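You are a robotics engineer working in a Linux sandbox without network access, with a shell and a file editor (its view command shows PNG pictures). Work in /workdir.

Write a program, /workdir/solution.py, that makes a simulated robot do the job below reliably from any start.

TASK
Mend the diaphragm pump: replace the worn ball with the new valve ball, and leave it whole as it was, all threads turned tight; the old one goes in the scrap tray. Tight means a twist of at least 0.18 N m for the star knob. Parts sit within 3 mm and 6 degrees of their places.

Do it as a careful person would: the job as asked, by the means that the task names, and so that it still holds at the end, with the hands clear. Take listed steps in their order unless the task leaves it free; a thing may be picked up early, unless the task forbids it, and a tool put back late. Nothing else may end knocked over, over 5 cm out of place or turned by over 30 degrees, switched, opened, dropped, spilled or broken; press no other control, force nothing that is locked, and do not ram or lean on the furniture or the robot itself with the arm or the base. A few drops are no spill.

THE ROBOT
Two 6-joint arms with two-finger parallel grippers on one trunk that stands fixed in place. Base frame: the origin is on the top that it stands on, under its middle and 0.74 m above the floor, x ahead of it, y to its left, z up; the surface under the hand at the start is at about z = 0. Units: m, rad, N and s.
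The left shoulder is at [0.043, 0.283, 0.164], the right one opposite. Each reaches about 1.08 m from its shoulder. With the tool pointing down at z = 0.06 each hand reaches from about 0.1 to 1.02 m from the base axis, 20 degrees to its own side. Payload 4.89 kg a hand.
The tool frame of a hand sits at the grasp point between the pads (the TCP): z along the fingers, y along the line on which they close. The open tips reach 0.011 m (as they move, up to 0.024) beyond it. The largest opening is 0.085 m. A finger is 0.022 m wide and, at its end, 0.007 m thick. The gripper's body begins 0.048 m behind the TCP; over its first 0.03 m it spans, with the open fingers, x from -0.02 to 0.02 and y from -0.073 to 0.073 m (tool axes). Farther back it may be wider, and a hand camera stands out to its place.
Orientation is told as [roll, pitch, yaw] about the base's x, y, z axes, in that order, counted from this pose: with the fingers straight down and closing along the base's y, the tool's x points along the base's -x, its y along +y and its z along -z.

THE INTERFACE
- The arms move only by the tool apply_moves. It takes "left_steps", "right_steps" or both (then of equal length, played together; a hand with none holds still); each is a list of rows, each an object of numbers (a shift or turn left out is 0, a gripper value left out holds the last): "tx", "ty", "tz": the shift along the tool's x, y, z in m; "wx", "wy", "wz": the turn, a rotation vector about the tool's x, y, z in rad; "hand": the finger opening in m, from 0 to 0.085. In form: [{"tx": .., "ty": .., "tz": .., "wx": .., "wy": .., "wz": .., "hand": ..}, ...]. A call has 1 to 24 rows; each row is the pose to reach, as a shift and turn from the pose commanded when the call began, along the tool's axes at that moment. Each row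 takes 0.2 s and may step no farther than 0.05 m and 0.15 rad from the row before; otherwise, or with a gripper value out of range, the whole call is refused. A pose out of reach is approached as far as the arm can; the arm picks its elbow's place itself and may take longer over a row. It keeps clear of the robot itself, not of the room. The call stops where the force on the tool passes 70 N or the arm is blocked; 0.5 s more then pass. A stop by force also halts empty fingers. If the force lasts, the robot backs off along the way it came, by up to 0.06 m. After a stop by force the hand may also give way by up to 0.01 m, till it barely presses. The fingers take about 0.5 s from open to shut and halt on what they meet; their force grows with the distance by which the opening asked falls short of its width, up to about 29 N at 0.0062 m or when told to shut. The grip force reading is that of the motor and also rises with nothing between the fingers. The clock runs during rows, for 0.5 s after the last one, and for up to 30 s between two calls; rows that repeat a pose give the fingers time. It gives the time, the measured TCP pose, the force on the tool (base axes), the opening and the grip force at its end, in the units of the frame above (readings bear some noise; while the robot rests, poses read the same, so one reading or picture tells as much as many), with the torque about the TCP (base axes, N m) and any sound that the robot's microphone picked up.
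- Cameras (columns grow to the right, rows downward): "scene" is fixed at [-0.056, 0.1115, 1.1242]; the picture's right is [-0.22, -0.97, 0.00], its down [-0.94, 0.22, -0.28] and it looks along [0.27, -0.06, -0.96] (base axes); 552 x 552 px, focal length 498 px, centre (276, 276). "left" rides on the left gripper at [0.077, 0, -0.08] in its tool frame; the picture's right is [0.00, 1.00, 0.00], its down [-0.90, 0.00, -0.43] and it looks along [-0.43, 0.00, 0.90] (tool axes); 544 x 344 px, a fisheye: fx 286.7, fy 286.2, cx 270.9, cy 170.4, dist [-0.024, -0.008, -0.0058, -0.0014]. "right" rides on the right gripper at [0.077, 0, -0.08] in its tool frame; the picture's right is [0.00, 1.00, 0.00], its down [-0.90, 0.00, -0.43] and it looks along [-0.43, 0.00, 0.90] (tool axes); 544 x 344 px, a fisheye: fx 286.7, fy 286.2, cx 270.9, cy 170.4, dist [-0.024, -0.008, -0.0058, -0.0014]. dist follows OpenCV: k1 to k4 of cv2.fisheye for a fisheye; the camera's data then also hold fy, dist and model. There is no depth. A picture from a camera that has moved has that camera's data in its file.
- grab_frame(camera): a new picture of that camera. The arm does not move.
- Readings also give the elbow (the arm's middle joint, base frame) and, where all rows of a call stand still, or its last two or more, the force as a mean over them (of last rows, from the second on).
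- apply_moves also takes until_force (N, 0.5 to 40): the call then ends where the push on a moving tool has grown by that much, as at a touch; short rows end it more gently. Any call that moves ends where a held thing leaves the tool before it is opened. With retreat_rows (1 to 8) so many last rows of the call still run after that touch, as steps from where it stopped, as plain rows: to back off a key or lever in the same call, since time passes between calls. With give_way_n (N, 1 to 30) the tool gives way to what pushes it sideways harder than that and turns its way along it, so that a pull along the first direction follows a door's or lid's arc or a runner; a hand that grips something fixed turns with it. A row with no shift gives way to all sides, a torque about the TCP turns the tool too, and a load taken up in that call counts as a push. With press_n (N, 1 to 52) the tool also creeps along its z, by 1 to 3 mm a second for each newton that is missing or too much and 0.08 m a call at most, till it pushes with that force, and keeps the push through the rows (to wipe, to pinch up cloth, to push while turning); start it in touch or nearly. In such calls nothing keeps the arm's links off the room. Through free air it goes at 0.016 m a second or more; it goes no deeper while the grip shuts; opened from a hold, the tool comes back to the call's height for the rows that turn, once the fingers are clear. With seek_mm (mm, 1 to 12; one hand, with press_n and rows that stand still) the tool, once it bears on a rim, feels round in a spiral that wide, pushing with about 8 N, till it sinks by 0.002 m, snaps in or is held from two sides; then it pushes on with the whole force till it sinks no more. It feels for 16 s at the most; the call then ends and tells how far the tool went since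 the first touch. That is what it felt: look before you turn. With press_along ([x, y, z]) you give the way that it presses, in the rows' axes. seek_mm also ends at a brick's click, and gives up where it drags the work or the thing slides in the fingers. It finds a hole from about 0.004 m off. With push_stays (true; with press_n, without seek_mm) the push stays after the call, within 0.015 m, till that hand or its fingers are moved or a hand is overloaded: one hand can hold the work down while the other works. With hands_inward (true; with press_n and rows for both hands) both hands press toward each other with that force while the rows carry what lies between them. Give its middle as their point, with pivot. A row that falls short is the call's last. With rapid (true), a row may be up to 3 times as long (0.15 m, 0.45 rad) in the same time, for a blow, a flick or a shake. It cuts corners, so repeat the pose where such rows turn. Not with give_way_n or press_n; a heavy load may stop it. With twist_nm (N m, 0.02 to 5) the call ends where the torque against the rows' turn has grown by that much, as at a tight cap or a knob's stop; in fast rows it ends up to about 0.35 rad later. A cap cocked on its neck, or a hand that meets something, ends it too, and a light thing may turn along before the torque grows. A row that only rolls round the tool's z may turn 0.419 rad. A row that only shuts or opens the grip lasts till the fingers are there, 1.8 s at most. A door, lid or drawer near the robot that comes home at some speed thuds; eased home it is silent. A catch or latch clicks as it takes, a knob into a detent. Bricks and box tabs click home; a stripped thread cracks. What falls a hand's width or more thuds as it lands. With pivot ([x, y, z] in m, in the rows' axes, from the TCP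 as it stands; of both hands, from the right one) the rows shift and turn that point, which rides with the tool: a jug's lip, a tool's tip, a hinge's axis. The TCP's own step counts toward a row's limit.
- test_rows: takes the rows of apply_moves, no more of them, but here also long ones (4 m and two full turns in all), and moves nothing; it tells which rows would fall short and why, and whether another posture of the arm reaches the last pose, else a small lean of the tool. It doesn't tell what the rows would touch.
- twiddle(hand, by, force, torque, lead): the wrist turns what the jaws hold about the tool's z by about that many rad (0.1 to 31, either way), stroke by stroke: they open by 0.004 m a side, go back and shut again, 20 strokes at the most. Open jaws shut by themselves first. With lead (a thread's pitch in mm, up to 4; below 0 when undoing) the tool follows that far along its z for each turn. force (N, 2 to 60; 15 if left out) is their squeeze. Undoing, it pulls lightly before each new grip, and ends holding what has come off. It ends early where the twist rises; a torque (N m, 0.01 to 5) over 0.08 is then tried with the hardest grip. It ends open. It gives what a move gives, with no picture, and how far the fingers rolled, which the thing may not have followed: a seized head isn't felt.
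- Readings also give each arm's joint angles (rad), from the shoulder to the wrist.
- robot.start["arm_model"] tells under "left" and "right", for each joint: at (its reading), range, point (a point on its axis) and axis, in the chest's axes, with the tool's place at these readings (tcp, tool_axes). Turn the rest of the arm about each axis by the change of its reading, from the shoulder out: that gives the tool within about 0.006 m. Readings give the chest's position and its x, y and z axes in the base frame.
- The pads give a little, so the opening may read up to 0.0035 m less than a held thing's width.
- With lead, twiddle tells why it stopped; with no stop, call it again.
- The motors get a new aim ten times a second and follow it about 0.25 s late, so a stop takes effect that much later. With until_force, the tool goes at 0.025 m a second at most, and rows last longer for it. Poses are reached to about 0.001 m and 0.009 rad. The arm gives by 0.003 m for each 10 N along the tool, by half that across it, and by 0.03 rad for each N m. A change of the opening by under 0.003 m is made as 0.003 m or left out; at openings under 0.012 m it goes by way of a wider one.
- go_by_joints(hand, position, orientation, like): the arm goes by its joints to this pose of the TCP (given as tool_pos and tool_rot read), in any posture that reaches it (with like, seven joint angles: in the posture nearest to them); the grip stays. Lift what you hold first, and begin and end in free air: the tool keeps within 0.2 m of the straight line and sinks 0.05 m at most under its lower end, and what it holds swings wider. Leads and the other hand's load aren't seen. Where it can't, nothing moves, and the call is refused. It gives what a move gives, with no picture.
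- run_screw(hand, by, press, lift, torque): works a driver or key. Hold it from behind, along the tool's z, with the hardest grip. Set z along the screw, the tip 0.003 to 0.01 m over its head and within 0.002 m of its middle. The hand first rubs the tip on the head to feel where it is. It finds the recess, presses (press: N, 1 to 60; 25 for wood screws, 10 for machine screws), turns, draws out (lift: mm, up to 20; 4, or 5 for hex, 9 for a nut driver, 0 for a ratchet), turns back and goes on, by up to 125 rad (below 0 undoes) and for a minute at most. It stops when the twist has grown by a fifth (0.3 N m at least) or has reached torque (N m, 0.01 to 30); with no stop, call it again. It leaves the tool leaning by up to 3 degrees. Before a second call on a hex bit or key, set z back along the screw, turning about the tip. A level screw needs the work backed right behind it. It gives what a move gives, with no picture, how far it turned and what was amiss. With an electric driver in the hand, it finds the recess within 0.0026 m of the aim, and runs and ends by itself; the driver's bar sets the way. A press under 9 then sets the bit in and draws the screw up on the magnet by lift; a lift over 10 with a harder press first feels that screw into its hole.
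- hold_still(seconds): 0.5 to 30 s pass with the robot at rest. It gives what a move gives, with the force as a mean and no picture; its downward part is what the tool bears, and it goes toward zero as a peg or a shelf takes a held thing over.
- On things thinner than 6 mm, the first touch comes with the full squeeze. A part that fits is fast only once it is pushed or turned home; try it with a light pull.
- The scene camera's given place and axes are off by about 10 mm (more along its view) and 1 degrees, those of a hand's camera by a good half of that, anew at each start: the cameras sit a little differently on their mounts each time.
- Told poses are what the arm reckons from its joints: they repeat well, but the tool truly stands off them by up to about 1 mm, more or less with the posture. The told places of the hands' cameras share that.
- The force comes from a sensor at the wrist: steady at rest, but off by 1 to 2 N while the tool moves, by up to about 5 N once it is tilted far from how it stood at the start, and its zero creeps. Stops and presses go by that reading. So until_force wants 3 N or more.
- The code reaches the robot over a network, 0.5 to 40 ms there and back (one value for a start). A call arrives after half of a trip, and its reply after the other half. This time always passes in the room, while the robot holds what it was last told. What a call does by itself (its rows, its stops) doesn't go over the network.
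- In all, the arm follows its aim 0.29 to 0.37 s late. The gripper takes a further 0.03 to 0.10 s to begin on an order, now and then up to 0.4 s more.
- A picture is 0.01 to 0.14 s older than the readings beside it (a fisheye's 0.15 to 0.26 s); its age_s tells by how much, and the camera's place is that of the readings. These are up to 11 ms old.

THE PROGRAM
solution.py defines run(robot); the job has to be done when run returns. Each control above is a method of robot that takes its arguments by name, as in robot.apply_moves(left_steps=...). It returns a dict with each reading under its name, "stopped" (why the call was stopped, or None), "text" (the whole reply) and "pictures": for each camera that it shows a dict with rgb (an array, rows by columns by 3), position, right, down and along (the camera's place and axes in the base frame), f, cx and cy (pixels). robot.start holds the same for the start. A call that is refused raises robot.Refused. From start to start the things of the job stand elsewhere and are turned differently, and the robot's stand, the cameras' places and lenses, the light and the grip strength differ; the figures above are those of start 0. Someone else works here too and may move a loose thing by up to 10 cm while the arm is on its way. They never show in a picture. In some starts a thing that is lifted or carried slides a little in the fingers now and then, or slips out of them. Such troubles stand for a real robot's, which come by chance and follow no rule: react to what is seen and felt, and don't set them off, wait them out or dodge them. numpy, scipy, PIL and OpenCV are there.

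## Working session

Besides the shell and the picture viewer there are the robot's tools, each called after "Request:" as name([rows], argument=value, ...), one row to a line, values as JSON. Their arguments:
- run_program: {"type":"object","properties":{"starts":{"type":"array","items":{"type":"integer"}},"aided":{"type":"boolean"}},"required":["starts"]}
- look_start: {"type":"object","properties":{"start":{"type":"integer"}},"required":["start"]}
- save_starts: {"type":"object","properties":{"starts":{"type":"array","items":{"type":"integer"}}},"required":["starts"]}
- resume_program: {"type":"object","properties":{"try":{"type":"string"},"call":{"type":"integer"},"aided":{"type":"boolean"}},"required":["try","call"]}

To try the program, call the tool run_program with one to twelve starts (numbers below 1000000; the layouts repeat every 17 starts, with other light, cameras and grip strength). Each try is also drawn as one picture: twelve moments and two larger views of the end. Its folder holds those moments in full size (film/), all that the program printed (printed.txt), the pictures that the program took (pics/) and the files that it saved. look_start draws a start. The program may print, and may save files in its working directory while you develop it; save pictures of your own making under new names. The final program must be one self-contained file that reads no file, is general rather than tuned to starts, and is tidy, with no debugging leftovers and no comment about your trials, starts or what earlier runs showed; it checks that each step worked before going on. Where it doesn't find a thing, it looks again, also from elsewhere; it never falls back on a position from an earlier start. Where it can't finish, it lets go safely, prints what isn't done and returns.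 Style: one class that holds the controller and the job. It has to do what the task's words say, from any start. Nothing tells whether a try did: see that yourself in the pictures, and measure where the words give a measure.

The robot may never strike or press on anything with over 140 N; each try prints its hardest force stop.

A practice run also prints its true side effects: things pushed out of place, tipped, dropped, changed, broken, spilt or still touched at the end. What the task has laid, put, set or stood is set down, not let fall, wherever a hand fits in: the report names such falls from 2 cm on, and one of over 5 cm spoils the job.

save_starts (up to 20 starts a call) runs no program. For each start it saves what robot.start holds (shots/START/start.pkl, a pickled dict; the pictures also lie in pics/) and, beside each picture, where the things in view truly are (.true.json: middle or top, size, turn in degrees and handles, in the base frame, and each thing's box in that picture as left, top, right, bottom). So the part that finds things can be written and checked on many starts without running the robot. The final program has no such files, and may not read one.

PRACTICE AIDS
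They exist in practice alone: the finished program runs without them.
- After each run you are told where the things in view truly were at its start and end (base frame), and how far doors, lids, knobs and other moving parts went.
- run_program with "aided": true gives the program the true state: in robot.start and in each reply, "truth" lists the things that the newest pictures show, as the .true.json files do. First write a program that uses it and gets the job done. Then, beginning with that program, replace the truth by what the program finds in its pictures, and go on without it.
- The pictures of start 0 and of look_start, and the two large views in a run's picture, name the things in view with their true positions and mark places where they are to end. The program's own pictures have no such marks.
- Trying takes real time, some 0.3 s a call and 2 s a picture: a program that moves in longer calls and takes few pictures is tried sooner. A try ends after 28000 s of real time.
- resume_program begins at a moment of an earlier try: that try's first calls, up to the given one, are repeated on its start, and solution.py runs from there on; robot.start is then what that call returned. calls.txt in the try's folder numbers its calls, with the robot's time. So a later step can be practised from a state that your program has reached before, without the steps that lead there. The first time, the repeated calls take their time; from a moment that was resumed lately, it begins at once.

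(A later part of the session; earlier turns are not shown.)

```bash
cd /workdir && cat src/c_motion.py
```

```text
class PumpMender:
    """Holds the arms' controller, the eyes and the job."""

    def __init__(self, robot):
        self.robot = robot
        self.now, self.began = robot.start, time.process_time()
        self.arms = {hand: {key: np.array(value, float) for key, value in robot.start['arm_model'][hand].items()}
                     for hand in SIDE}
        self.aim = {hand: self.measured(hand) for hand in SIDE}      # what the arm was last told, as a transform
        self.at = {hand: self.measured_pose(hand) for hand in SIDE}  # the same as a pose
        self.hand = 'right'                                          # the hand at work; the other one waits aside
        self.trail = []                                              # the poses from which it has set out so far
        self.cramped = False                                         # whether the other one has to wait far aside
        self.held = None                                             # the name of what it holds
        self.in_hand = np.eye(4)                                     # where that sits, in the hand frame
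        self.fallen = None                                           # a part that slipped out and wasn't taken up yet
        self.balked = []                                             # poses at which the jaws did not get a part
        self.vouched = np.eye(4)                                     # a place that two searches have agreed on
        self.hitches = 0                                             # how often an arm was stopped on its way
        self.where = {'stand': np.eye(4)}                            # the places of all known things
        self.pump_for = {}                                           # the pump's place as each arm reckons it
        self.mount = {hand: np.eye(4) for hand in SIDE}              # corrections to the cameras' told places
        self.bench_tone = {}                                         # the bench's colour in each camera
        self.bench = self.bare = np.zeros((MAP, MAP), np.uint8)      # maps of the bench, and of where it is bare
        self.shunned = np.zeros((MAP, MAP), np.uint8)                # a map of where it proved bad to put a part

    # ---------------------------------------------------------------- readings and rows

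    def call(self, control, **arguments):
        """Use one of the robot's controls; give the reason why it didn't run to its end, or None."""
        self.now = getattr(self.robot, control)(**arguments)
        return self.now['stopped'] or ('out of reach' if 'hand out of reach' in self.now['text'] else None)

    def mind_the_time(self):
        if self.now['clock'] + time.process_time() - self.began > PATIENCE:
            raise RuntimeError('it takes too long')

    def read(self, name, hand=None):
        return np.array(self.now[f'{hand or self.hand}_{name}'], float)

    def measured(self, hand):
        roll, pitch, yaw = self.read('tool_rot', hand)
        return frame(*self.read('tool_pos', hand), yaw, pitch) @ rigid(turn=(roll, 0, 0))

    def measured_pose(self, hand):
        joints = self.read('joint angles', hand)
        return pose_of(self.measured(hand), SIDE[hand] * (joints[6] - joints[0]))

    def holds(self, name):
        least, most = GRIP[KIND[name]].widths
        return least < self.read('gripper_width') < most

    def book(self, pose, aim=None, free=False):
        """Book the pose that a move was sent to, and raise InterruptedError if the held part has slipped out.

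        The readings correct the booking in free air, and replace it when they are far from it.
        """
        aim = frame(*pose) if aim is None else aim
        miss = np.linalg.inv(aim) @ self.measured(self.hand)
        if np.linalg.norm(miss[:3, 3]) > 0.004 or np.linalg.norm(turn_of(miss)) > 0.03:
            pose, aim = self.measured_pose(self.hand), aim @ miss
        elif free:
            aim = aim @ rigid(miss[:3, 3] * 0.75, turn_of(miss) * 0.3)
        self.at[self.hand], self.aim[self.hand] = np.array(pose), aim
        if self.held and self.read('gripper_width') < 0.006:
            raise InterruptedError(f'the {self.held} slipped out')

    def rows(self, poses):
        start = np.linalg.inv(self.aim[self.hand] @ FLIP)
        steps = [start @ frame(*pose) @ FLIP for pose in poses]
        return [dict(zip(('tx', 'ty', 'tz', 'wx', 'wy', 'wz'), map(float, np.r_[step[:3, 3], turn_of(step)])))
                for step in steps]

    def send(self, rows, **limits):
        return self.call('apply_moves', **{self.hand + '_steps': rows}, **limits)

    def follow(self, poses, free=True):
        """Run through the poses; tell whether the hand got to the last one."""
        for first in range(0, len(poses), 20):
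            batch = poses[first:first + 20]
            rows = self.rows(batch)
            parts = min(5, 1 + int(np.linalg.norm([rows[0][key] for key in ('wx', 'wy', 'wz')]) / 0.14))
            lead_in = [{key: value * part / parts for key, value in rows[0].items()} for part in range(1, parts)]
            stopped = self.send(lead_in + rows)
            self.book(batch[-1], free=free and not stopped)
            if np.linalg.norm(self.at[self.hand] - batch[-1]) > (0.005 if stopped else 0.04):
                return False
        return True

    def slide(self, goal, step=0.012, free=True):
        return self.follow(line(self.at[self.hand], goal, step) or [goal], free)

    def settle(self, goal):
        """Go to a near pose and trim out what the joints' friction leaves of a sideways miss."""
        for _ in range(3):
            self.slide(goal)
            if np.linalg.norm(self.read('tool_pos')[:2] - goal[:2]) < 0.0006:
                break

    def feel(self, goal, force=3, step=0.0015):
        """Go straight toward goal until something is touched; give the way that was left, or None without a touch."""
        start = self.at[self.hand]
        poses = line(start, goal, step)
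        for first in range(0, len(poses), 24):
            batch = poses[first:first + 24]
            if self.send(self.rows(batch), until_force=force):
                way = goal[:3] - start[:3]
                share = (self.read('tool_pos') - start[:3]) @ way / (way @ way)
                self.book(start + (goal - start) * share)
                return (1 - share) * np.linalg.norm(way)
            self.book(batch[-1])
        return None

    def spin(self, angle, lead=0., **limits):
        """Roll the hand about its fingers (clockwise from above is positive), following a thread of pitch lead."""
        count = max(1, int(np.ceil(abs(angle) / 0.41)))
        turns = angle * np.arange(1, count + 1) / count
        stopped = self.send([{'wz': float(a), 'tz': float(a * lead / TURN)} for a in turns], **limits)
        if stopped or 'press_n' in limits:
            now = self.measured_pose(self.hand)
            angle, sink = self.at[self.hand][3] - now[3], self.at[self.hand][2] - now[2]
        else:
            sink = angle * lead / TURN
        self.book(self.at[self.hand] - [0, 0, sink, angle, 0], self.aim[self.hand] @ frame(z=-sink, yaw=-angle),
                  free=not (lead or limits or stopped))
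        return stopped

    def jaws(self, opening):
        self.send([{'hand': float(opening)}])

    # ---------------------------------------------------------------- planning

    def ray(self, pose):
        """Where a pose lies from the working arm's base, as a complex number that is real straight ahead of the arm."""
        return complex(*(pose[:2] - self.arms[self.hand]['point'][0][:2])) / AHEAD[self.hand]

    def posture(self, pose, joints=None):
        """Joint angles and joint places that put the hand at pose, or None where the arm can't."""
        arm, goal = self.arms[self.hand], frame(*pose) @ FLIP
        chest = np.array(self.robot.start['chest position'])
        joints = np.r_[-SIDE[self.hand] * np.angle(self.ray(pose)), arm['at'][1:]] if joints is None else joints.copy()
        joints[6] = joints[0] + SIDE[self.hand] * pose[3]
        for _ in range(25):
            chain, points, axes = rigid(chest), [], []
            for point, axis, angle in zip(arm['point'], arm['axis'], joints - arm['at']):
                points.append(carry(chain, point))
                axes.append(chain[:3, :3] @ axis)
                link = rigid(turn=axis * angle)
                link[:3, 3] = point - link[:3, :3] @ point
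                chain = chain @ link
            tcp = carry(chain, arm['tcp'])
            miss = np.r_[goal[:3, 3] - tcp, turn_of(goal[:3, :3] @ (chain[:3, :3] @ arm['tool_axes'].T).T)]
            if np.linalg.norm(miss) < 0.002:
                low, high = arm['range'].T
                inside = (joints > low + 0.05) & (joints < high - 0.05) | (low == high)
                return (joints, np.array(points)) if inside.all() else None
            jacobian = np.r_[np.cross(axes, tcp - np.array(points)).T, np.transpose(axes)]
            change = jacobian.T @ np.linalg.solve(jacobian @ jacobian.T + 1e-5 * np.eye(6), miss)
            joints += change * min(1, 0.5 / np.abs(change).max())
        return None

    def from_base(self, hand, points):
        """How far points lie from the axis of this arm's base."""
        return np.linalg.norm(points[..., :2] - self.arms[hand]['point'][0][:2], axis=-1)

    def obstacles(self, without=None):
        """The planes of all known things' blocks, and the index of each block's first plane."""
        blocks = [planes @ np.linalg.inv(place) for name, place in self.where.items()
                  if name not in (self.held, without) for planes in PLANES[KIND[name]]]
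        return np.concatenate(blocks), np.cumsum([0] + [len(planes) for planes in blocks[:-1]])

    def arm_fits(self, poses, obstacles):
        """Whether the arm can take these poses with its elbow, forearm and wrist clear of all things."""
        joints = None
        for pose in poses:
            posture = self.posture(pose, joints)
            if posture is None:
                return False
            joints, points = posture
            bends = np.r_[[points[3] + points[1] - points[0]], points[3:6], [backed(pose, 0.242)[:3]]]
            links = np.concatenate([np.linspace(a, b, 5) for a, b in zip(bends, bends[1:])])
            if gap(np.c_[links, np.full(len(links), 0.06)], obstacles) < 0.005:
                return False
        return True

    def routes(self, goal, margin=0.015):
        """The corner poses of clear ways to goal: back along the fingers, across by a point between, and in again.

        The hand changes level at that point, so that a load goes as low as it can. It keeps the margin from all
        things, or as much of it as a tight spot at either end allows.
        """
        start, obstacles = self.at[self.hand], self.obstacles()
        spheres = hand_spheres(float(self.read('gripper_width')))
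        if self.held:
            load = carry(self.in_hand, np.concatenate(BULK[KIND[self.held]])[::3])
            spheres = np.r_[spheres, np.c_[load, np.zeros(len(load))]]

        def room_at(*poses):
            return gap(placed(spheres, poses), obstacles)

        def clear(a, b):
            return room_at(a, *self.leg(a, b, 0.015)) >= margin

        def levels(end):
            stops = [backed(end, back) for back in np.arange(0, 0.5, 0.0125)]
            rooms = [room_at(stop) for stop in stops if stop[2] < max(0.47, end[2] + 0.001)]
            least = min(margin, rooms[0] - 0.002, max(0, min(rooms[:5]) - 0.002))
            rooms = list(itertools.takewhile(lambda room: room >= least, rooms))
            return stops[:len(rooms):2], max(rooms[:20:2])

        def crossing(stops, via, floor):
            legs = ([stop, np.r_[via[:2], stop[2], via[3:]]] for stop in stops if stop[2] >= floor)
            return next((leg for leg in legs if clear(*leg)), None)

        def effort(way):
            corners = np.array([start] + way)[:, :3]
            return np.linalg.norm(np.diff(corners, axis=0), axis=1) @ (1 + (3 if self.held else -0.5) * corners[1:, 2])

        if room_at(goal) < 0:
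            return
        (rise, room_there), (descent, room_back) = levels(start), levels(goal)
        margin = np.clip(min(room_there, room_back) - 0.002, 0.003, margin)
        bow = [start] + self.leg(start, np.r_[goal[:2], start[2], goal[3:]], 0.01)
        for radius, floor in itertools.product((0, 0.08, 0.16), (0, 0.3)):
            ways = []
            for share, detour in itertools.product((0, 0.25, 0.5, 0.75, 1) if radius == 0 else (0.5,),
                                                   ring(radius, 0, 8 if radius else 1)):
                via = bow[round(share * (len(bow) - 1))] + np.r_[detour, 0, 0]
                there, back = crossing(rise, via, floor), crossing(descent, via, floor)
                if there and back and clear(there[1], back[1]):
                    ways.append(there + back[::-1] + [goal])
            yield from (way for way in sorted(ways, key=effort) if self.arm_fits(self.along(way, 0.05, 0.4), obstacles))

    def leg(self, start, goal, step, turn=0.12):
        """Poses from start (left out) to goal: in a bow round the arm's base if they are level, else straight."""
        if abs(goal[2] - start[2]) > 1e-6:
            return line(start, goal, step, turn)
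        base, rays = complex(*self.arms[self.hand]['point'][0][:2]), (self.ray(start), self.ray(goal))
        reach = max(map(abs, rays))
        ends = [np.r_[abs(ray), reach * np.angle(ray), pose[2:]] for ray, pose in zip(rays, (start, goal))]
        polar = line(*ends, step, turn)
        spots = [base + AHEAD[self.hand] * pose[0] * np.exp(1j * pose[1] / reach) for pose in polar]
        return [np.r_[spot.real, spot.imag, pose[2:]] for spot, pose in zip(spots, polar)]

    def along(self, way, step, turn=0.12):
        return [pose for a, b in zip([self.at[self.hand]] + way, way) for pose in self.leg(a, b, step, turn)]

    def shortfall(self, way):
        """Ask the robot whether its arm can go this way, clear of the robot itself; give its objection, or None."""
        rows, keys = self.rows(self.along(way, 0.2, 0.8)[-24:] or way), ('wx', 'wy', 'wz')
        for before, row in zip(rows, rows[1:]):     # count the turn on past half a turn
            last, turn = np.array([before[key] for key in keys]), np.array([row[key] for key in keys])
            other = turn * (1 - TURN / max(np.linalg.norm(turn), 1e-9))
            if np.linalg.norm(other - last) < np.linalg.norm(turn - last):
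                row.update(zip(keys, map(float, other)))
        text = self.robot.test_rows(**{self.hand + '_steps': rows})['text']
        return text if 'fall short' in text else None

    def venture(self, poses):
        """Follow the poses; where the arm doesn't get through, come back the same way."""
        passed = [self.at[self.hand]] + poses
        if self.follow(poses):
            return True
        self.hitches += 1
        reached = np.argmin(np.linalg.norm((passed - self.at[self.hand]) * [1, 1, 1, 0.1, 0.1], axis=1))
        self.follow(self.along(passed[:max(reached, 1)][::-1], 0.04))
        if self.hitches > 6:
            raise RuntimeError('the arms keep being stopped on their way')
        return False

    def travel(self, goal, then=()):
        """Go to goal by a clear way, if the poses then can be reached from there; tell whether that worked."""
        if self.posture(goal) is None:
            return False
        near = np.linalg.norm(goal - self.at[self.hand]) < 0.015
        for way in [[goal]] if near else itertools.islice(self.routes(goal), 30):
            objection = self.shortfall(way + list(then))
            if not objection:
                self.trail.append(self.at[self.hand])
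                return self.venture(self.along(way, 0.015 if self.held else 0.04))
            if 'no clear posture' in objection:
                break
        return False

    def withdraw(self):
        """Bring the working hand up and aside, out of the other's way; if need be, by the poses that it came by."""
        near, far = np.multiply([ASIDE, FAR_ASIDE], [1, SIDE[self.hand], 1, SIDE[self.hand], 1])
        earlier = iter(self.trail[::-1])
        while not (self.cramped and self.travel(far) or self.travel(near)):
            if not any(map(self.travel, earlier)):
                raise RuntimeError(f'the {self.hand} hand finds no way aside')
        self.trail = []

    def use(self, hand):
        """Make this hand the working one, and take the pump to be where its arm reckons it."""
        if hand != self.hand:
            self.withdraw()
            self.hand = hand
            if hand in self.pump_for:
                self.move_pump(self.pump_for[hand])

    def move_pump(self, place):
        shift = place @ np.linalg.inv(self.where['pump'])
        for name in [name for name in self.where if name == 'pump' or self.on_top(name)]:
            self.where[name] = shift @ self.where[name]

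    def on_pump(self, y, z):
        return self.where['pump'] @ frame(y=y, z=z)

    def on_top(self, name):
        return self.where[name][2, 3] > DECK - 0.02

    def taken(self, name, place):
        """Whether another thing of this kind is known to be at the place."""
        kind = KIND[name]
        return any(np.linalg.norm(carry(known, MIDDLE[kind]) - carry(place, MIDDLE[kind])) < 0.02
                   for other, known in self.where.items() if other != name and KIND[other] == kind)

    def hands_for(self, *places):
        """The hands that may work at these places: the one that holds something, else both, the nearer one first."""
        if self.held:
            return [self.hand]
        middle = np.mean([place[1, 3] for place in places])
        return sorted(SIDE, key=lambda hand: -SIDE[hand] * middle - 0.005 * (hand == self.hand))

    def workable(self, name, options):
        """Of (cost, pose) options for the hand at a part, poses that are clear and differ enough, the best first."""
        spheres, obstacles = hand_spheres(GRIP[KIND[name]].opening), self.obstacles(without=name)
        options = sorted(options, key=lambda option: option[0])
        offered = [] if self.held else list(self.balked)
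        for first in range(0, len(options), 400):
            ranked = []
            for cost, pose in options[first:first + 400]:
                room = gap(placed(spheres, [backed(pose, back) for back in np.linspace(0, HOVER, 4)]), obstacles)
                cost += max(0, 0.28 - self.from_base(self.hand, backed(pose, 0.242))) - min(room, 0.025)
                ranked += [(cost + 0.001 * abs(yaw - self.at[self.hand][3]), np.r_[pose[:3], yaw, pose[4]])
                           for yaw in (pose[3] + np.pi) % TURN + np.array([-3, -1, 1]) * np.pi
                           if room > 0.002 and abs(yaw) < 4.5]
            for _, pose in sorted(ranked, key=lambda option: option[0]):
                if all((np.abs(pose - other) > [0.01, 0.01, 0.01, 0.35, 0.15]).any() for other in offered):
                    if self.arm_fits([pose, backed(pose, HOVER)], obstacles):
                        offered.append(pose)
                        yield pose

    def hover(self, name, options, hands, height=HOVER):
        """Bring the first hand that can over the best of options(); give its working pose, or None."""
        opening = GRIP[KIND[name]].opening
        for hand in hands:
            self.use(hand)
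            if not self.held and abs(self.read('gripper_width') - opening) > 0.003:
                self.jaws(opening)
            for pose in itertools.islice(self.workable(name, options()), 60):
                if self.travel(backed(pose, height), then=[backed(pose, -0.006)]):
                    return pose
        return None
```

```bash
cd /workdir && cat src/d_sight.py
```

```text
    # ---------------------------------------------------------------- seeing

    def look(self):
        """A view from the working hand: its camera, and colour maps that are NaN where they tell nothing."""
        self.mind_the_time()
        self.call('hold_still', seconds=0.5)
        picture = self.robot.grab_frame(camera=self.hand)['pictures'][self.hand]
        left, _, right = np.linalg.svd(np.transpose([picture['right'], picture['down'], picture['along']]))
        view = SimpleNamespace(hand=self.hand, eye=rigid(picture['position']), size=picture['rgb'].shape[:2],
                               focal=np.array([picture['f'], picture['fy']]), dist=np.array(picture['dist']),
                               centre=np.array([picture['cx'], picture['cy']]))
        view.eye[:3, :3] = left @ right
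        tone = tones(picture['rgb'])
        view.maps = colour_maps(tone - self.tone_of_bench(view, tone))
        return masked(view, self.hidden(view))

    def covered(self, view, blocks):
        """The pixels that these blocks cover."""
        return silhouette(view, [rim(carry(self.to_camera(view), block)) for block in blocks]) > 0

    def hidden(self, view):
        """The pixels that tell nothing: the lens's border, the fingers with their load, and the leaflet's drawings."""
        blocks = finger_blocks(float(self.read('gripper_width')))
        if self.held:
            blocks += [carry(self.in_hand, block) for block in BULK[KIND[self.held]]]
        marks = self.covered(view, [carry(self.measured(self.hand), block) for block in blocks])
        marks = cv2.dilate(marks.astype(np.uint8), np.ones((11, 11))) > 0
        if 'leaflet' in self.where:
            in_front = self.covered(view, [carry(self.where['pump'], box(0.025, 0.12, DECK, 0.18))])
            marks |= self.covered(view, [carry(self.where['leaflet'], block) for block in SHAPE['leaflet']]) & ~in_front
        from_centre = np.linalg.norm(np.moveaxis(np.indices(view.size), 0, -1) - view.centre[::-1], axis=-1)
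        return marks | (from_centre > view.focal[0])

    def tone_of_bench(self, view, tone):
        """The bench's tones in a picture. A camera's first picture tells them by the greener half of what is below."""
        if view.hand not in self.bench_tone:
            below = np.array([ring(radius, 0, 60, *view.eye[:2, 3]) for radius in np.arange(0.02, 0.3, 0.01)])
            pixels = sample(tone, lens(view, carry(self.to_camera(view), below))).reshape(-1, 3)
            self.bench_tone[view.hand] = np.median(pixels[pixels[:, 1] < np.nanpercentile(pixels[:, 1], 40)], axis=0)
        bench, pixels = self.bench_tone[view.hand], tone[::4, ::4].reshape(-1, 3)
        pixels = pixels[pixels[:, 2] > np.median(pixels[:, 2]) - 0.3]
        for _ in range(3):
            alike = (np.abs(pixels - bench)[:, :2] < [0.06, 0.02]).all(axis=1)
            if alike.sum() > 200:
                bench = np.median(pixels[alike], axis=0)
        return bench

    def to_camera(self, view, mount=None):
        return np.linalg.inv(view.eye @ (mount or self.mount)[view.hand])

    def probe(self, views, colour, points):
        """How much of the colour each view shows at a table of points; NaN where it doesn't see them."""
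        return np.array([sample(view.maps[colour], lens(view, carry(self.to_camera(view), points))) for view in views])

    def plan(self, views, colour, z):
        """The views redrawn as maps of the level z."""
        x, y = (np.indices((MAP, MAP)) - MAP // 2) * CELL
        return self.probe(views, colour, np.dstack([x, y, np.full_like(x, z)]))

    def map_bench(self, views):
        """Mark where any view shows bare bench; the bench as a whole is the hull of its largest bare stretch."""
        bare = (np.fmin.reduce(self.plan(views, 'solid', 0)) < 0.25).astype(np.uint8)
        self.bare = cv2.morphologyEx(bare, cv2.MORPH_OPEN, np.ones((3, 3)))
        stretches, _ = cv2.findContours(cv2.morphologyEx(bare, cv2.MORPH_OPEN, np.ones((13, 13))),
                                        cv2.RETR_EXTERNAL, cv2.CHAIN_APPROX_SIMPLE)
        if not stretches:
            raise RuntimeError('the cameras do not show the bench')
        self.bench = cv2.fillConvexPoly(np.zeros_like(bare), cv2.convexHull(max(stretches, key=cv2.contourArea)), 1)
        self.bare &= self.bench

    def place_wall(self):
        """The wall rises from that long side of the bench which is farther from the pump."""
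        corners = cv2.boxPoints(cv2.minAreaRect(((np.argwhere(self.bench) - MAP // 2) * CELL).astype(np.float32)))
        centre, middles = corners.mean(axis=0), (corners + np.roll(corners, 1, axis=0)) / 2
        long_sides = sorted(middles, key=lambda middle: np.linalg.norm(middle - centre))[:2]
        back = max(long_sides, key=lambda middle: np.linalg.norm(middle - self.where['pump'][:2, 3]))
        self.where['wall'] = frame(*back, 0, np.arctan2(*(back - centre)[::-1]))
        self.bench = self.bench_without('wall')

    def bench_without(self, *names):
        """The map of the bench, less what these things stand on."""
        ground = self.bench.copy()
        for name in self.where.keys() & names:
            ground &= ~footprint(KIND[name], self.where[name], MAP)
        return ground

    def scan(self, views, name, colour, ground, level=0.):
        """Likely places of a thing on a map of its ground: where its footprint has the colour and stands out."""
        kind = KIND[name]
        small = kind in ('ball', 'knob')
        solid = self.plan(views, 'solid', level + 0.012)
        evidence = np.fmin.reduce(solid) * mean_seen(self.plan(views, colour, level + 0.012), axis=0)
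        trust = ground * ramp((~np.isnan(solid)).sum(axis=0), 0, 3 if small else 1)     # by the number of views
        seen = trust > 0
        if not seen.any():
            return []
        evidence = np.where(seen, evidence, np.median(evidence[seen])).astype(np.float32)
        size = 2 * int(np.abs(np.concatenate(SHAPE[kind])[:, :2]).max() * 1.3 / CELL) + 13
        yaws = [0.] if small else np.radians(np.arange(-90, 90, 5))
        scores = []
        for yaw in yaws:
            inside = footprint(kind, frame(yaw=yaw), size)
            around = cv2.dilate(inside, None, iterations=5) - cv2.dilate(inside, None, iterations=2)
            scores.append(cv2.filter2D(evidence, -1, inside / inside.sum() - around / around.sum()))
        best, turn = np.max(scores, axis=0) * trust, np.argmax(scores, axis=0)
        spots = []
        while best.max() > (0.05 if level else 0.12) and len(spots) < (2 if level else 6):
            row, column = np.unravel_index(best.argmax(), best.shape)
            cv2.circle(best, (int(column), int(row)), max(8, size // 8), 0, -1)
            spot = frame((row - MAP // 2) * CELL, (column - MAP // 2) * CELL, level, yaws[turn[row, column]])
            if not self.taken(name, spot):
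                spots.append(spot)
        return spots

    def past(self, views, names):
        """The views without what these things' upright parts cover of them."""
        blocks = [carry(self.where[name], block) for name in names if name in self.where
                  for block in SHAPE[KIND[name]] if block[:, 2].max() > PLATE]
        return [masked(view, self.covered(view, blocks)) for view in views]

    def guesses(self, views, name):
        """Where a thing may lie, each with the views to try it on: on the bench first, then on top of other things."""
        kind, colour = KIND[name], COLOUR[name]
        if kind not in GRIP:
            yield from ((views, spot) for spot in self.scan(views, name, colour, self.bench))
            return
        low = self.past(views, {'stand', 'pump', 'manifold'} - {name})
        widen = cv2.MORPH_DILATE if kind == 'ball' else cv2.MORPH_CLOSE
        ground = cv2.morphologyEx(self.bare, widen, None, iterations=5) & self.bench_without('pump', 'leaflet')
        spots = self.scan(self.past(low, ['tray']), name, colour if kind == 'ball' else 'solid', ground)
        for other, level in ('pump', PLATE), ('tray', TRAY_FLOOR), ('rest', REST_TOP):
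            for tone in (('brown', 'shade') if kind == 'knob' else (colour,)) * (other in self.where):
                spots += self.scan(low, name, tone, footprint(other, self.where[other], MAP), level)
        yield from ((low, spot) for spot in spots)
        on_deck = {'ball': itertools.product((-0.011, 0.011), np.linspace(-0.1, 0.1, 17)),
                   'manifold': [(-0.018, 0), (0.018, 0)]}.get(kind, [])
        yield from ((views, self.where['pump'] @ frame(x, y, DECK)) for x, y in on_deck)

    def fit(self, views, name, place, slack, reaches=(10, 6, 3, 2)):
        """Move a thing's outline onto the edges in the views; give the fit's quality, the place and the mounts.

        slack is how far the place may be off, along and about the base's axes. The closed pump, being large and
        fixed, also serves to correct the cameras' mounts.
        """
        blocks, mount = SHAPE[KIND[name]], dict(self.mount)
        slack = np.r_[slack, np.tile(MOUNT_SLACK, 2) * (name == 'pump')]
        if name == 'pump':
            blocks = blocks + [block + [0, 0, DECK] for block in SHAPE['manifold']]
        if KIND[name] == 'ball':
            slack[3:6] = 0
        moved = np.zeros(18)
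        for reach in reaches:
            equations, matched, missing = [], [], [0]
            for view in views:
                to_camera = self.to_camera(view, mount)
                points, outward, miss, strength, solid, coloured, in_picture = edges(
                    view, [carry(to_camera @ place, block) for block in blocks], COLOUR[name], reach)
                arms = points - carry(to_camera, place[:3, 3])
                of_place = np.c_[outward @ to_camera[:3, :3], np.cross(arms, outward) @ to_camera[:3, :3]]
                of_mount = [-np.c_[outward, np.cross(points, outward)] * (hand == view.hand) for hand in SIDE]
                equations.append(np.c_[np.hstack([of_place, *of_mount]) * slack, miss, strength])
                if len(miss) > 10:
                    matched.append(np.mean((np.abs(miss) < 1.5) * ramp(strength, 0.2, 0.5))
                                   * ramp(coloured.mean(), 0.05, 0.25) * min(1, in_picture / 0.7))
                    missing.append(np.mean(solid < 0.3))
            equations, step = np.concatenate(equations), np.zeros(18)
            rows, miss, strength = equations[:, :18], equations[:, 18], equations[:, 19]
            for _ in range(4):
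                weighted = rows.T * strength / (1 + ((miss - rows @ step) / (0.3 * reach)) ** 2) / 4
                step = np.linalg.solve(weighted @ rows + np.eye(18), weighted @ miss - moved)
            moved += step
            shift, turn, *of_mounts = np.split(step * slack, [3, 6, 12])
            place = rigid(place[:3, 3] + shift, turn) @ rigid(-place[:3, 3]) @ place
            mount = {hand: mount[hand] @ rigid(change[:3], change[3:]) for hand, change in zip(SIDE, of_mounts)}
        counted = max(min(2, len(views)), len(views) // 3)
        quality = sum(sorted(matched)[-counted:]) / counted - max(missing)
        if name in KNOBS:
            quality -= 0.5 * self.miscoloured(views, place)
        return SimpleNamespace(quality=quality, place=place, mount=mount)

    def miscoloured(self, views, place):
        """How far the views belie that a knob at this place shows a brass neck and a black star."""
        on_neck, on_star = [], []
        for view in views:
            blocks = [carry(place, block) for block in SHAPE['knob']]
            neck, star = self.covered(view, blocks[:1]), self.covered(view, blocks[1:])
            from_above = carry(np.linalg.inv(place), view.eye[:3, 3])[2] > 0
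            on_neck.append(1 - view.maps['brass'][neck & ~(star & from_above)])
            on_star.append(np.maximum(view.maps['brass'], view.maps['red'])[star & (from_above | ~neck)])
        on_neck, on_star = np.concatenate(on_neck), np.concatenate(on_star)
        neck_shows = min(1, 8 * len(on_neck) / max(len(on_star), 1))
        return neck_shows * ramp(mean_seen(on_neck), 0.4, 1) + ramp(mean_seen(on_star), 0.15, 0.7)

    def homes(self, name):
        """The free places on the pump where a part of this kind belongs."""
        kind = KIND[name]
        if kind == 'ball' and not self.on_top('manifold'):
            places = [self.on_pump(end * SEAT, SEAT_LEVEL) for end in (-1, 1)]
        elif kind == 'knob':
            places = [self.on_pump(KNOBS[name] * STUD, SLEEVE_TOP)]
        else:
            places = [self.on_pump(0, DECK)] if kind == 'manifold' else []
        return [place for place in places if not self.taken(name, place)]

    def at_home(self, name, place):
        return any(apart(place, home) < 0.012 for home in self.homes(name))

    def is_home(self, name):
        return self.at_home(name, self.where[name]) and upright(self.where[name])

    def confirm(self, views, name, place):
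        """The place of a thing if the views from above it show it at or close by this one, else None.

        On the pump a ball is known by its colour, and the manifold by the dark hole of its port.
        """
        def seen(colour, radius, z):
            return mean_seen(self.probe(views, colour, carry(place, ring(radius, z))[None]))

        kind, at_home = KIND[name], self.at_home(name, place)
        views = [view for view in views if view.eye[2, 3] - place[2, 3] > 0.6 * apart(view.eye, place) or not at_home]
        if not views:
            return None
        if at_home and kind == 'ball':
            return place if seen(COLOUR[name], 0.008, -0.005) > 0.65 else None
        if at_home and kind == 'manifold':
            return place if seen('shade', 0.004, 0.054) - seen('shade', 0.0115, 0.054) > 0.2 else None
        fits = [self.fit(views, name, place @ frame(yaw=k * NOTCH / 2), ON_STUD if at_home else FLAT)
                for k in ((0, -1, 1, 2) if kind == 'knob' else (0,))]
        best = max(fits, key=lambda fit: fit.quality)
        return best.place if best.quality > (FAIR_FIT if at_home else 0.25) else None

    def locate(self, name, views):
        """The best fit of a thing to the views, in its place on the pump or however it lies."""
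        kind, best = KIND[name], SimpleNamespace(quality=0, place=None)
        if not views:
            return best
        for home in self.homes(name):
            place = self.confirm(views, name, home)
            if place is not None:
                return SimpleNamespace(quality=1, place=place, mount=self.mount)
        rests = resting(kind)
        for telling, spot in self.guesses(views, name):
            fits = sorted((self.fit(telling, name, spot @ rest, FLAT) for rest in rests), key=lambda fit: -fit.quality)
            for flat in fits[:2 * (kind in GRIP)]:      # it may lean on something
                loose = self.fit(telling, name, flat.place, LOOSE)
                loose.quality -= 0.12
                fits += [loose] if lowest(kind, loose.place) > spot[2, 3] - 0.003 else []
            fits = [fit for fit in fits if not self.taken(name, fit.place)
                    and not (kind == 'ball' and self.at_home(name, fit.place))]
            best = max([best] + fits, key=lambda fit: fit.quality)
            if kind in GRIP and best.quality > 0.9:
                break
        return best

    def find(self, name, views):
        """Book a thing's place if the views show it clearly; tell whether they do."""
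        fit = self.locate(name, views)
        if fit.quality >= GOOD_FIT[KIND[name]]:
            self.where[name], self.mount = fit.place, fit.mount
        return fit.quality >= GOOD_FIT[KIND[name]]

    def look_round(self, spot, hands):
        """Views of a spot from three sides, taken from as near above it as the first hand that can gets."""
        stands = [np.r_[spot[:2] + shift[:2], z] for z in (0.25, 0.33, 0.42) for radius in (0, 0.08, 0.16, 0.24)
                  for shift in ring(radius, 0, 8 if radius else 1)]
        stands.sort(key=lambda stand: np.linalg.norm(stand[:2] - spot[:2]) + stand[2])
        views = []
        for hand in hands:
            self.use(hand)
            middle = SIDE[hand] * -abs(np.arctan2(*(spot[:2] - self.arms[hand]['point'][0][:2])[::-1]))
            yaws = sorted(middle + np.array([-1, 0, 1]) * TURN / 3, reverse=bool(self.at[hand][3] > middle))
            spheres, obstacles = hand_spheres(float(self.read('gripper_width'))), self.obstacles()
            for yaw in yaws:
                poses = (np.r_[stand, yaw, 0] for stand in stands if self.from_base(hand, stand) > 0.27)
                poses = (pose for pose in poses if gap(placed(spheres, [pose]), obstacles) > 0.02)
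                if any(self.travel(pose) for pose in itertools.islice(poses, 25)):
                    views.append(self.look())
            if len(views) > 1:
                break
        return views

    def search(self, name):
        """Look for a thing round where it was last known, then all over the bench, and go over whatever looks like it.

        The longer the search takes, the poorer a likeness will do.
        """
        last = self.where.get(name, frame(0.2))[:2, 3]
        grid = (np.argwhere(self.bench_without('leaflet')[20::66, 20::66]) * 66 + 20 - MAP // 2) * CELL
        spots = [last] + sorted(grid, key=lambda spot: np.linalg.norm(spot - last))
        visited, best = [], SimpleNamespace(quality=0)
        while spots:
            spot = spots.pop(0)
            if any(np.linalg.norm(spot - other) < 0.07 for other in visited):
                continue
            visited.append(spot)
            fit = self.locate(name, self.look_round(spot, self.hands_for(frame(*spot))))
            if fit.quality >= FAIR_FIT and all(np.linalg.norm(fit.place[:2, 3] - other) > 0.07 for other in visited):
                spots.insert(0, fit.place[:2, 3])
                continue
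            best = max(best, fit, key=lambda fit: fit.quality)
            if best.quality >= max(FAIR_FIT, GOOD_FIT[KIND[name]] - 0.02 * len(visited)):
                self.where[name], self.mount = best.place, best.mount
                return
        raise RuntimeError(f'the {name} is nowhere to be seen')

    def review(self, middle, names):
        """Look round one thing and book these things anew; search for those that don't show."""
        views = self.look_round(self.where[middle][:2, 3], self.hands_for(self.where[middle]))
        for name in [name for name in names if not self.find(name, views)]:
            self.search(name)
        return True

    def look_again(self, name):
        """See whether a thing is where it is taken to be, and correct its place; if it isn't, search for it."""
        taken_for = self.where[name]
        place = self.confirm([self.look()], name, taken_for)
        if place is None and apart(taken_for, self.vouched) > 0:
            self.search(name)
            if apart(taken_for, self.where[name]) < 0.005:
                self.vouched = self.where[name]
            return False
        if place is not None and not self.at_home(name, place) and (upright(place) or apart(place, taken_for) > 0.007):
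            self.where[name] = place
        self.vouched = np.eye(4)
        return True

    def survey(self):
        """One try at looking over the bench, calibrating both hands' cameras on the pump, and finding all things."""
        views = []
        for hand, side in SIDE.items():
            self.use(hand)
            for x, y, quarters in (0.17, 0.18, 0), (0.22, 0.24, -1), (0.24, 0.12, -2):
                if self.travel(np.array([x, y * side, 0.42, quarters * side * TURN / 4, 0])):
                    views.append(self.look())
        if not views:
            raise RuntimeError('no hand gets over the bench')
        self.map_bench(views)
        if 'pump' not in self.where and not self.find('pump', views):
            self.search('pump')
        self.where['manifold'] = self.on_pump(0, DECK)
        self.find('leaflet', views)
        for hand in 'right', 'left':
            views += self.look_round(self.where['pump'][:2, 3], [hand])
            own_views = [view for view in views if view.hand == hand]
            fit = self.fit(own_views, 'pump', self.where['pump'], FLAT, (14, 10, 6, 3, 2, 2))
            if fit.quality < GOOD_FIT['pump']:
                self.pump_for, self.where = {}, {'stand': self.where['stand']}
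                self.search('pump')
                return False
            self.pump_for[hand], self.mount = fit.place, fit.mount
            self.move_pump(fit.place)
        self.map_bench(views)
        self.place_wall()
        for name in 'leaflet', 'rest':
            self.find(name, views)
        for name in [name for name in (*KNOBS, 'tray', 'new ball') if not self.find(name, views)]:
            self.search(name)
        return True
```

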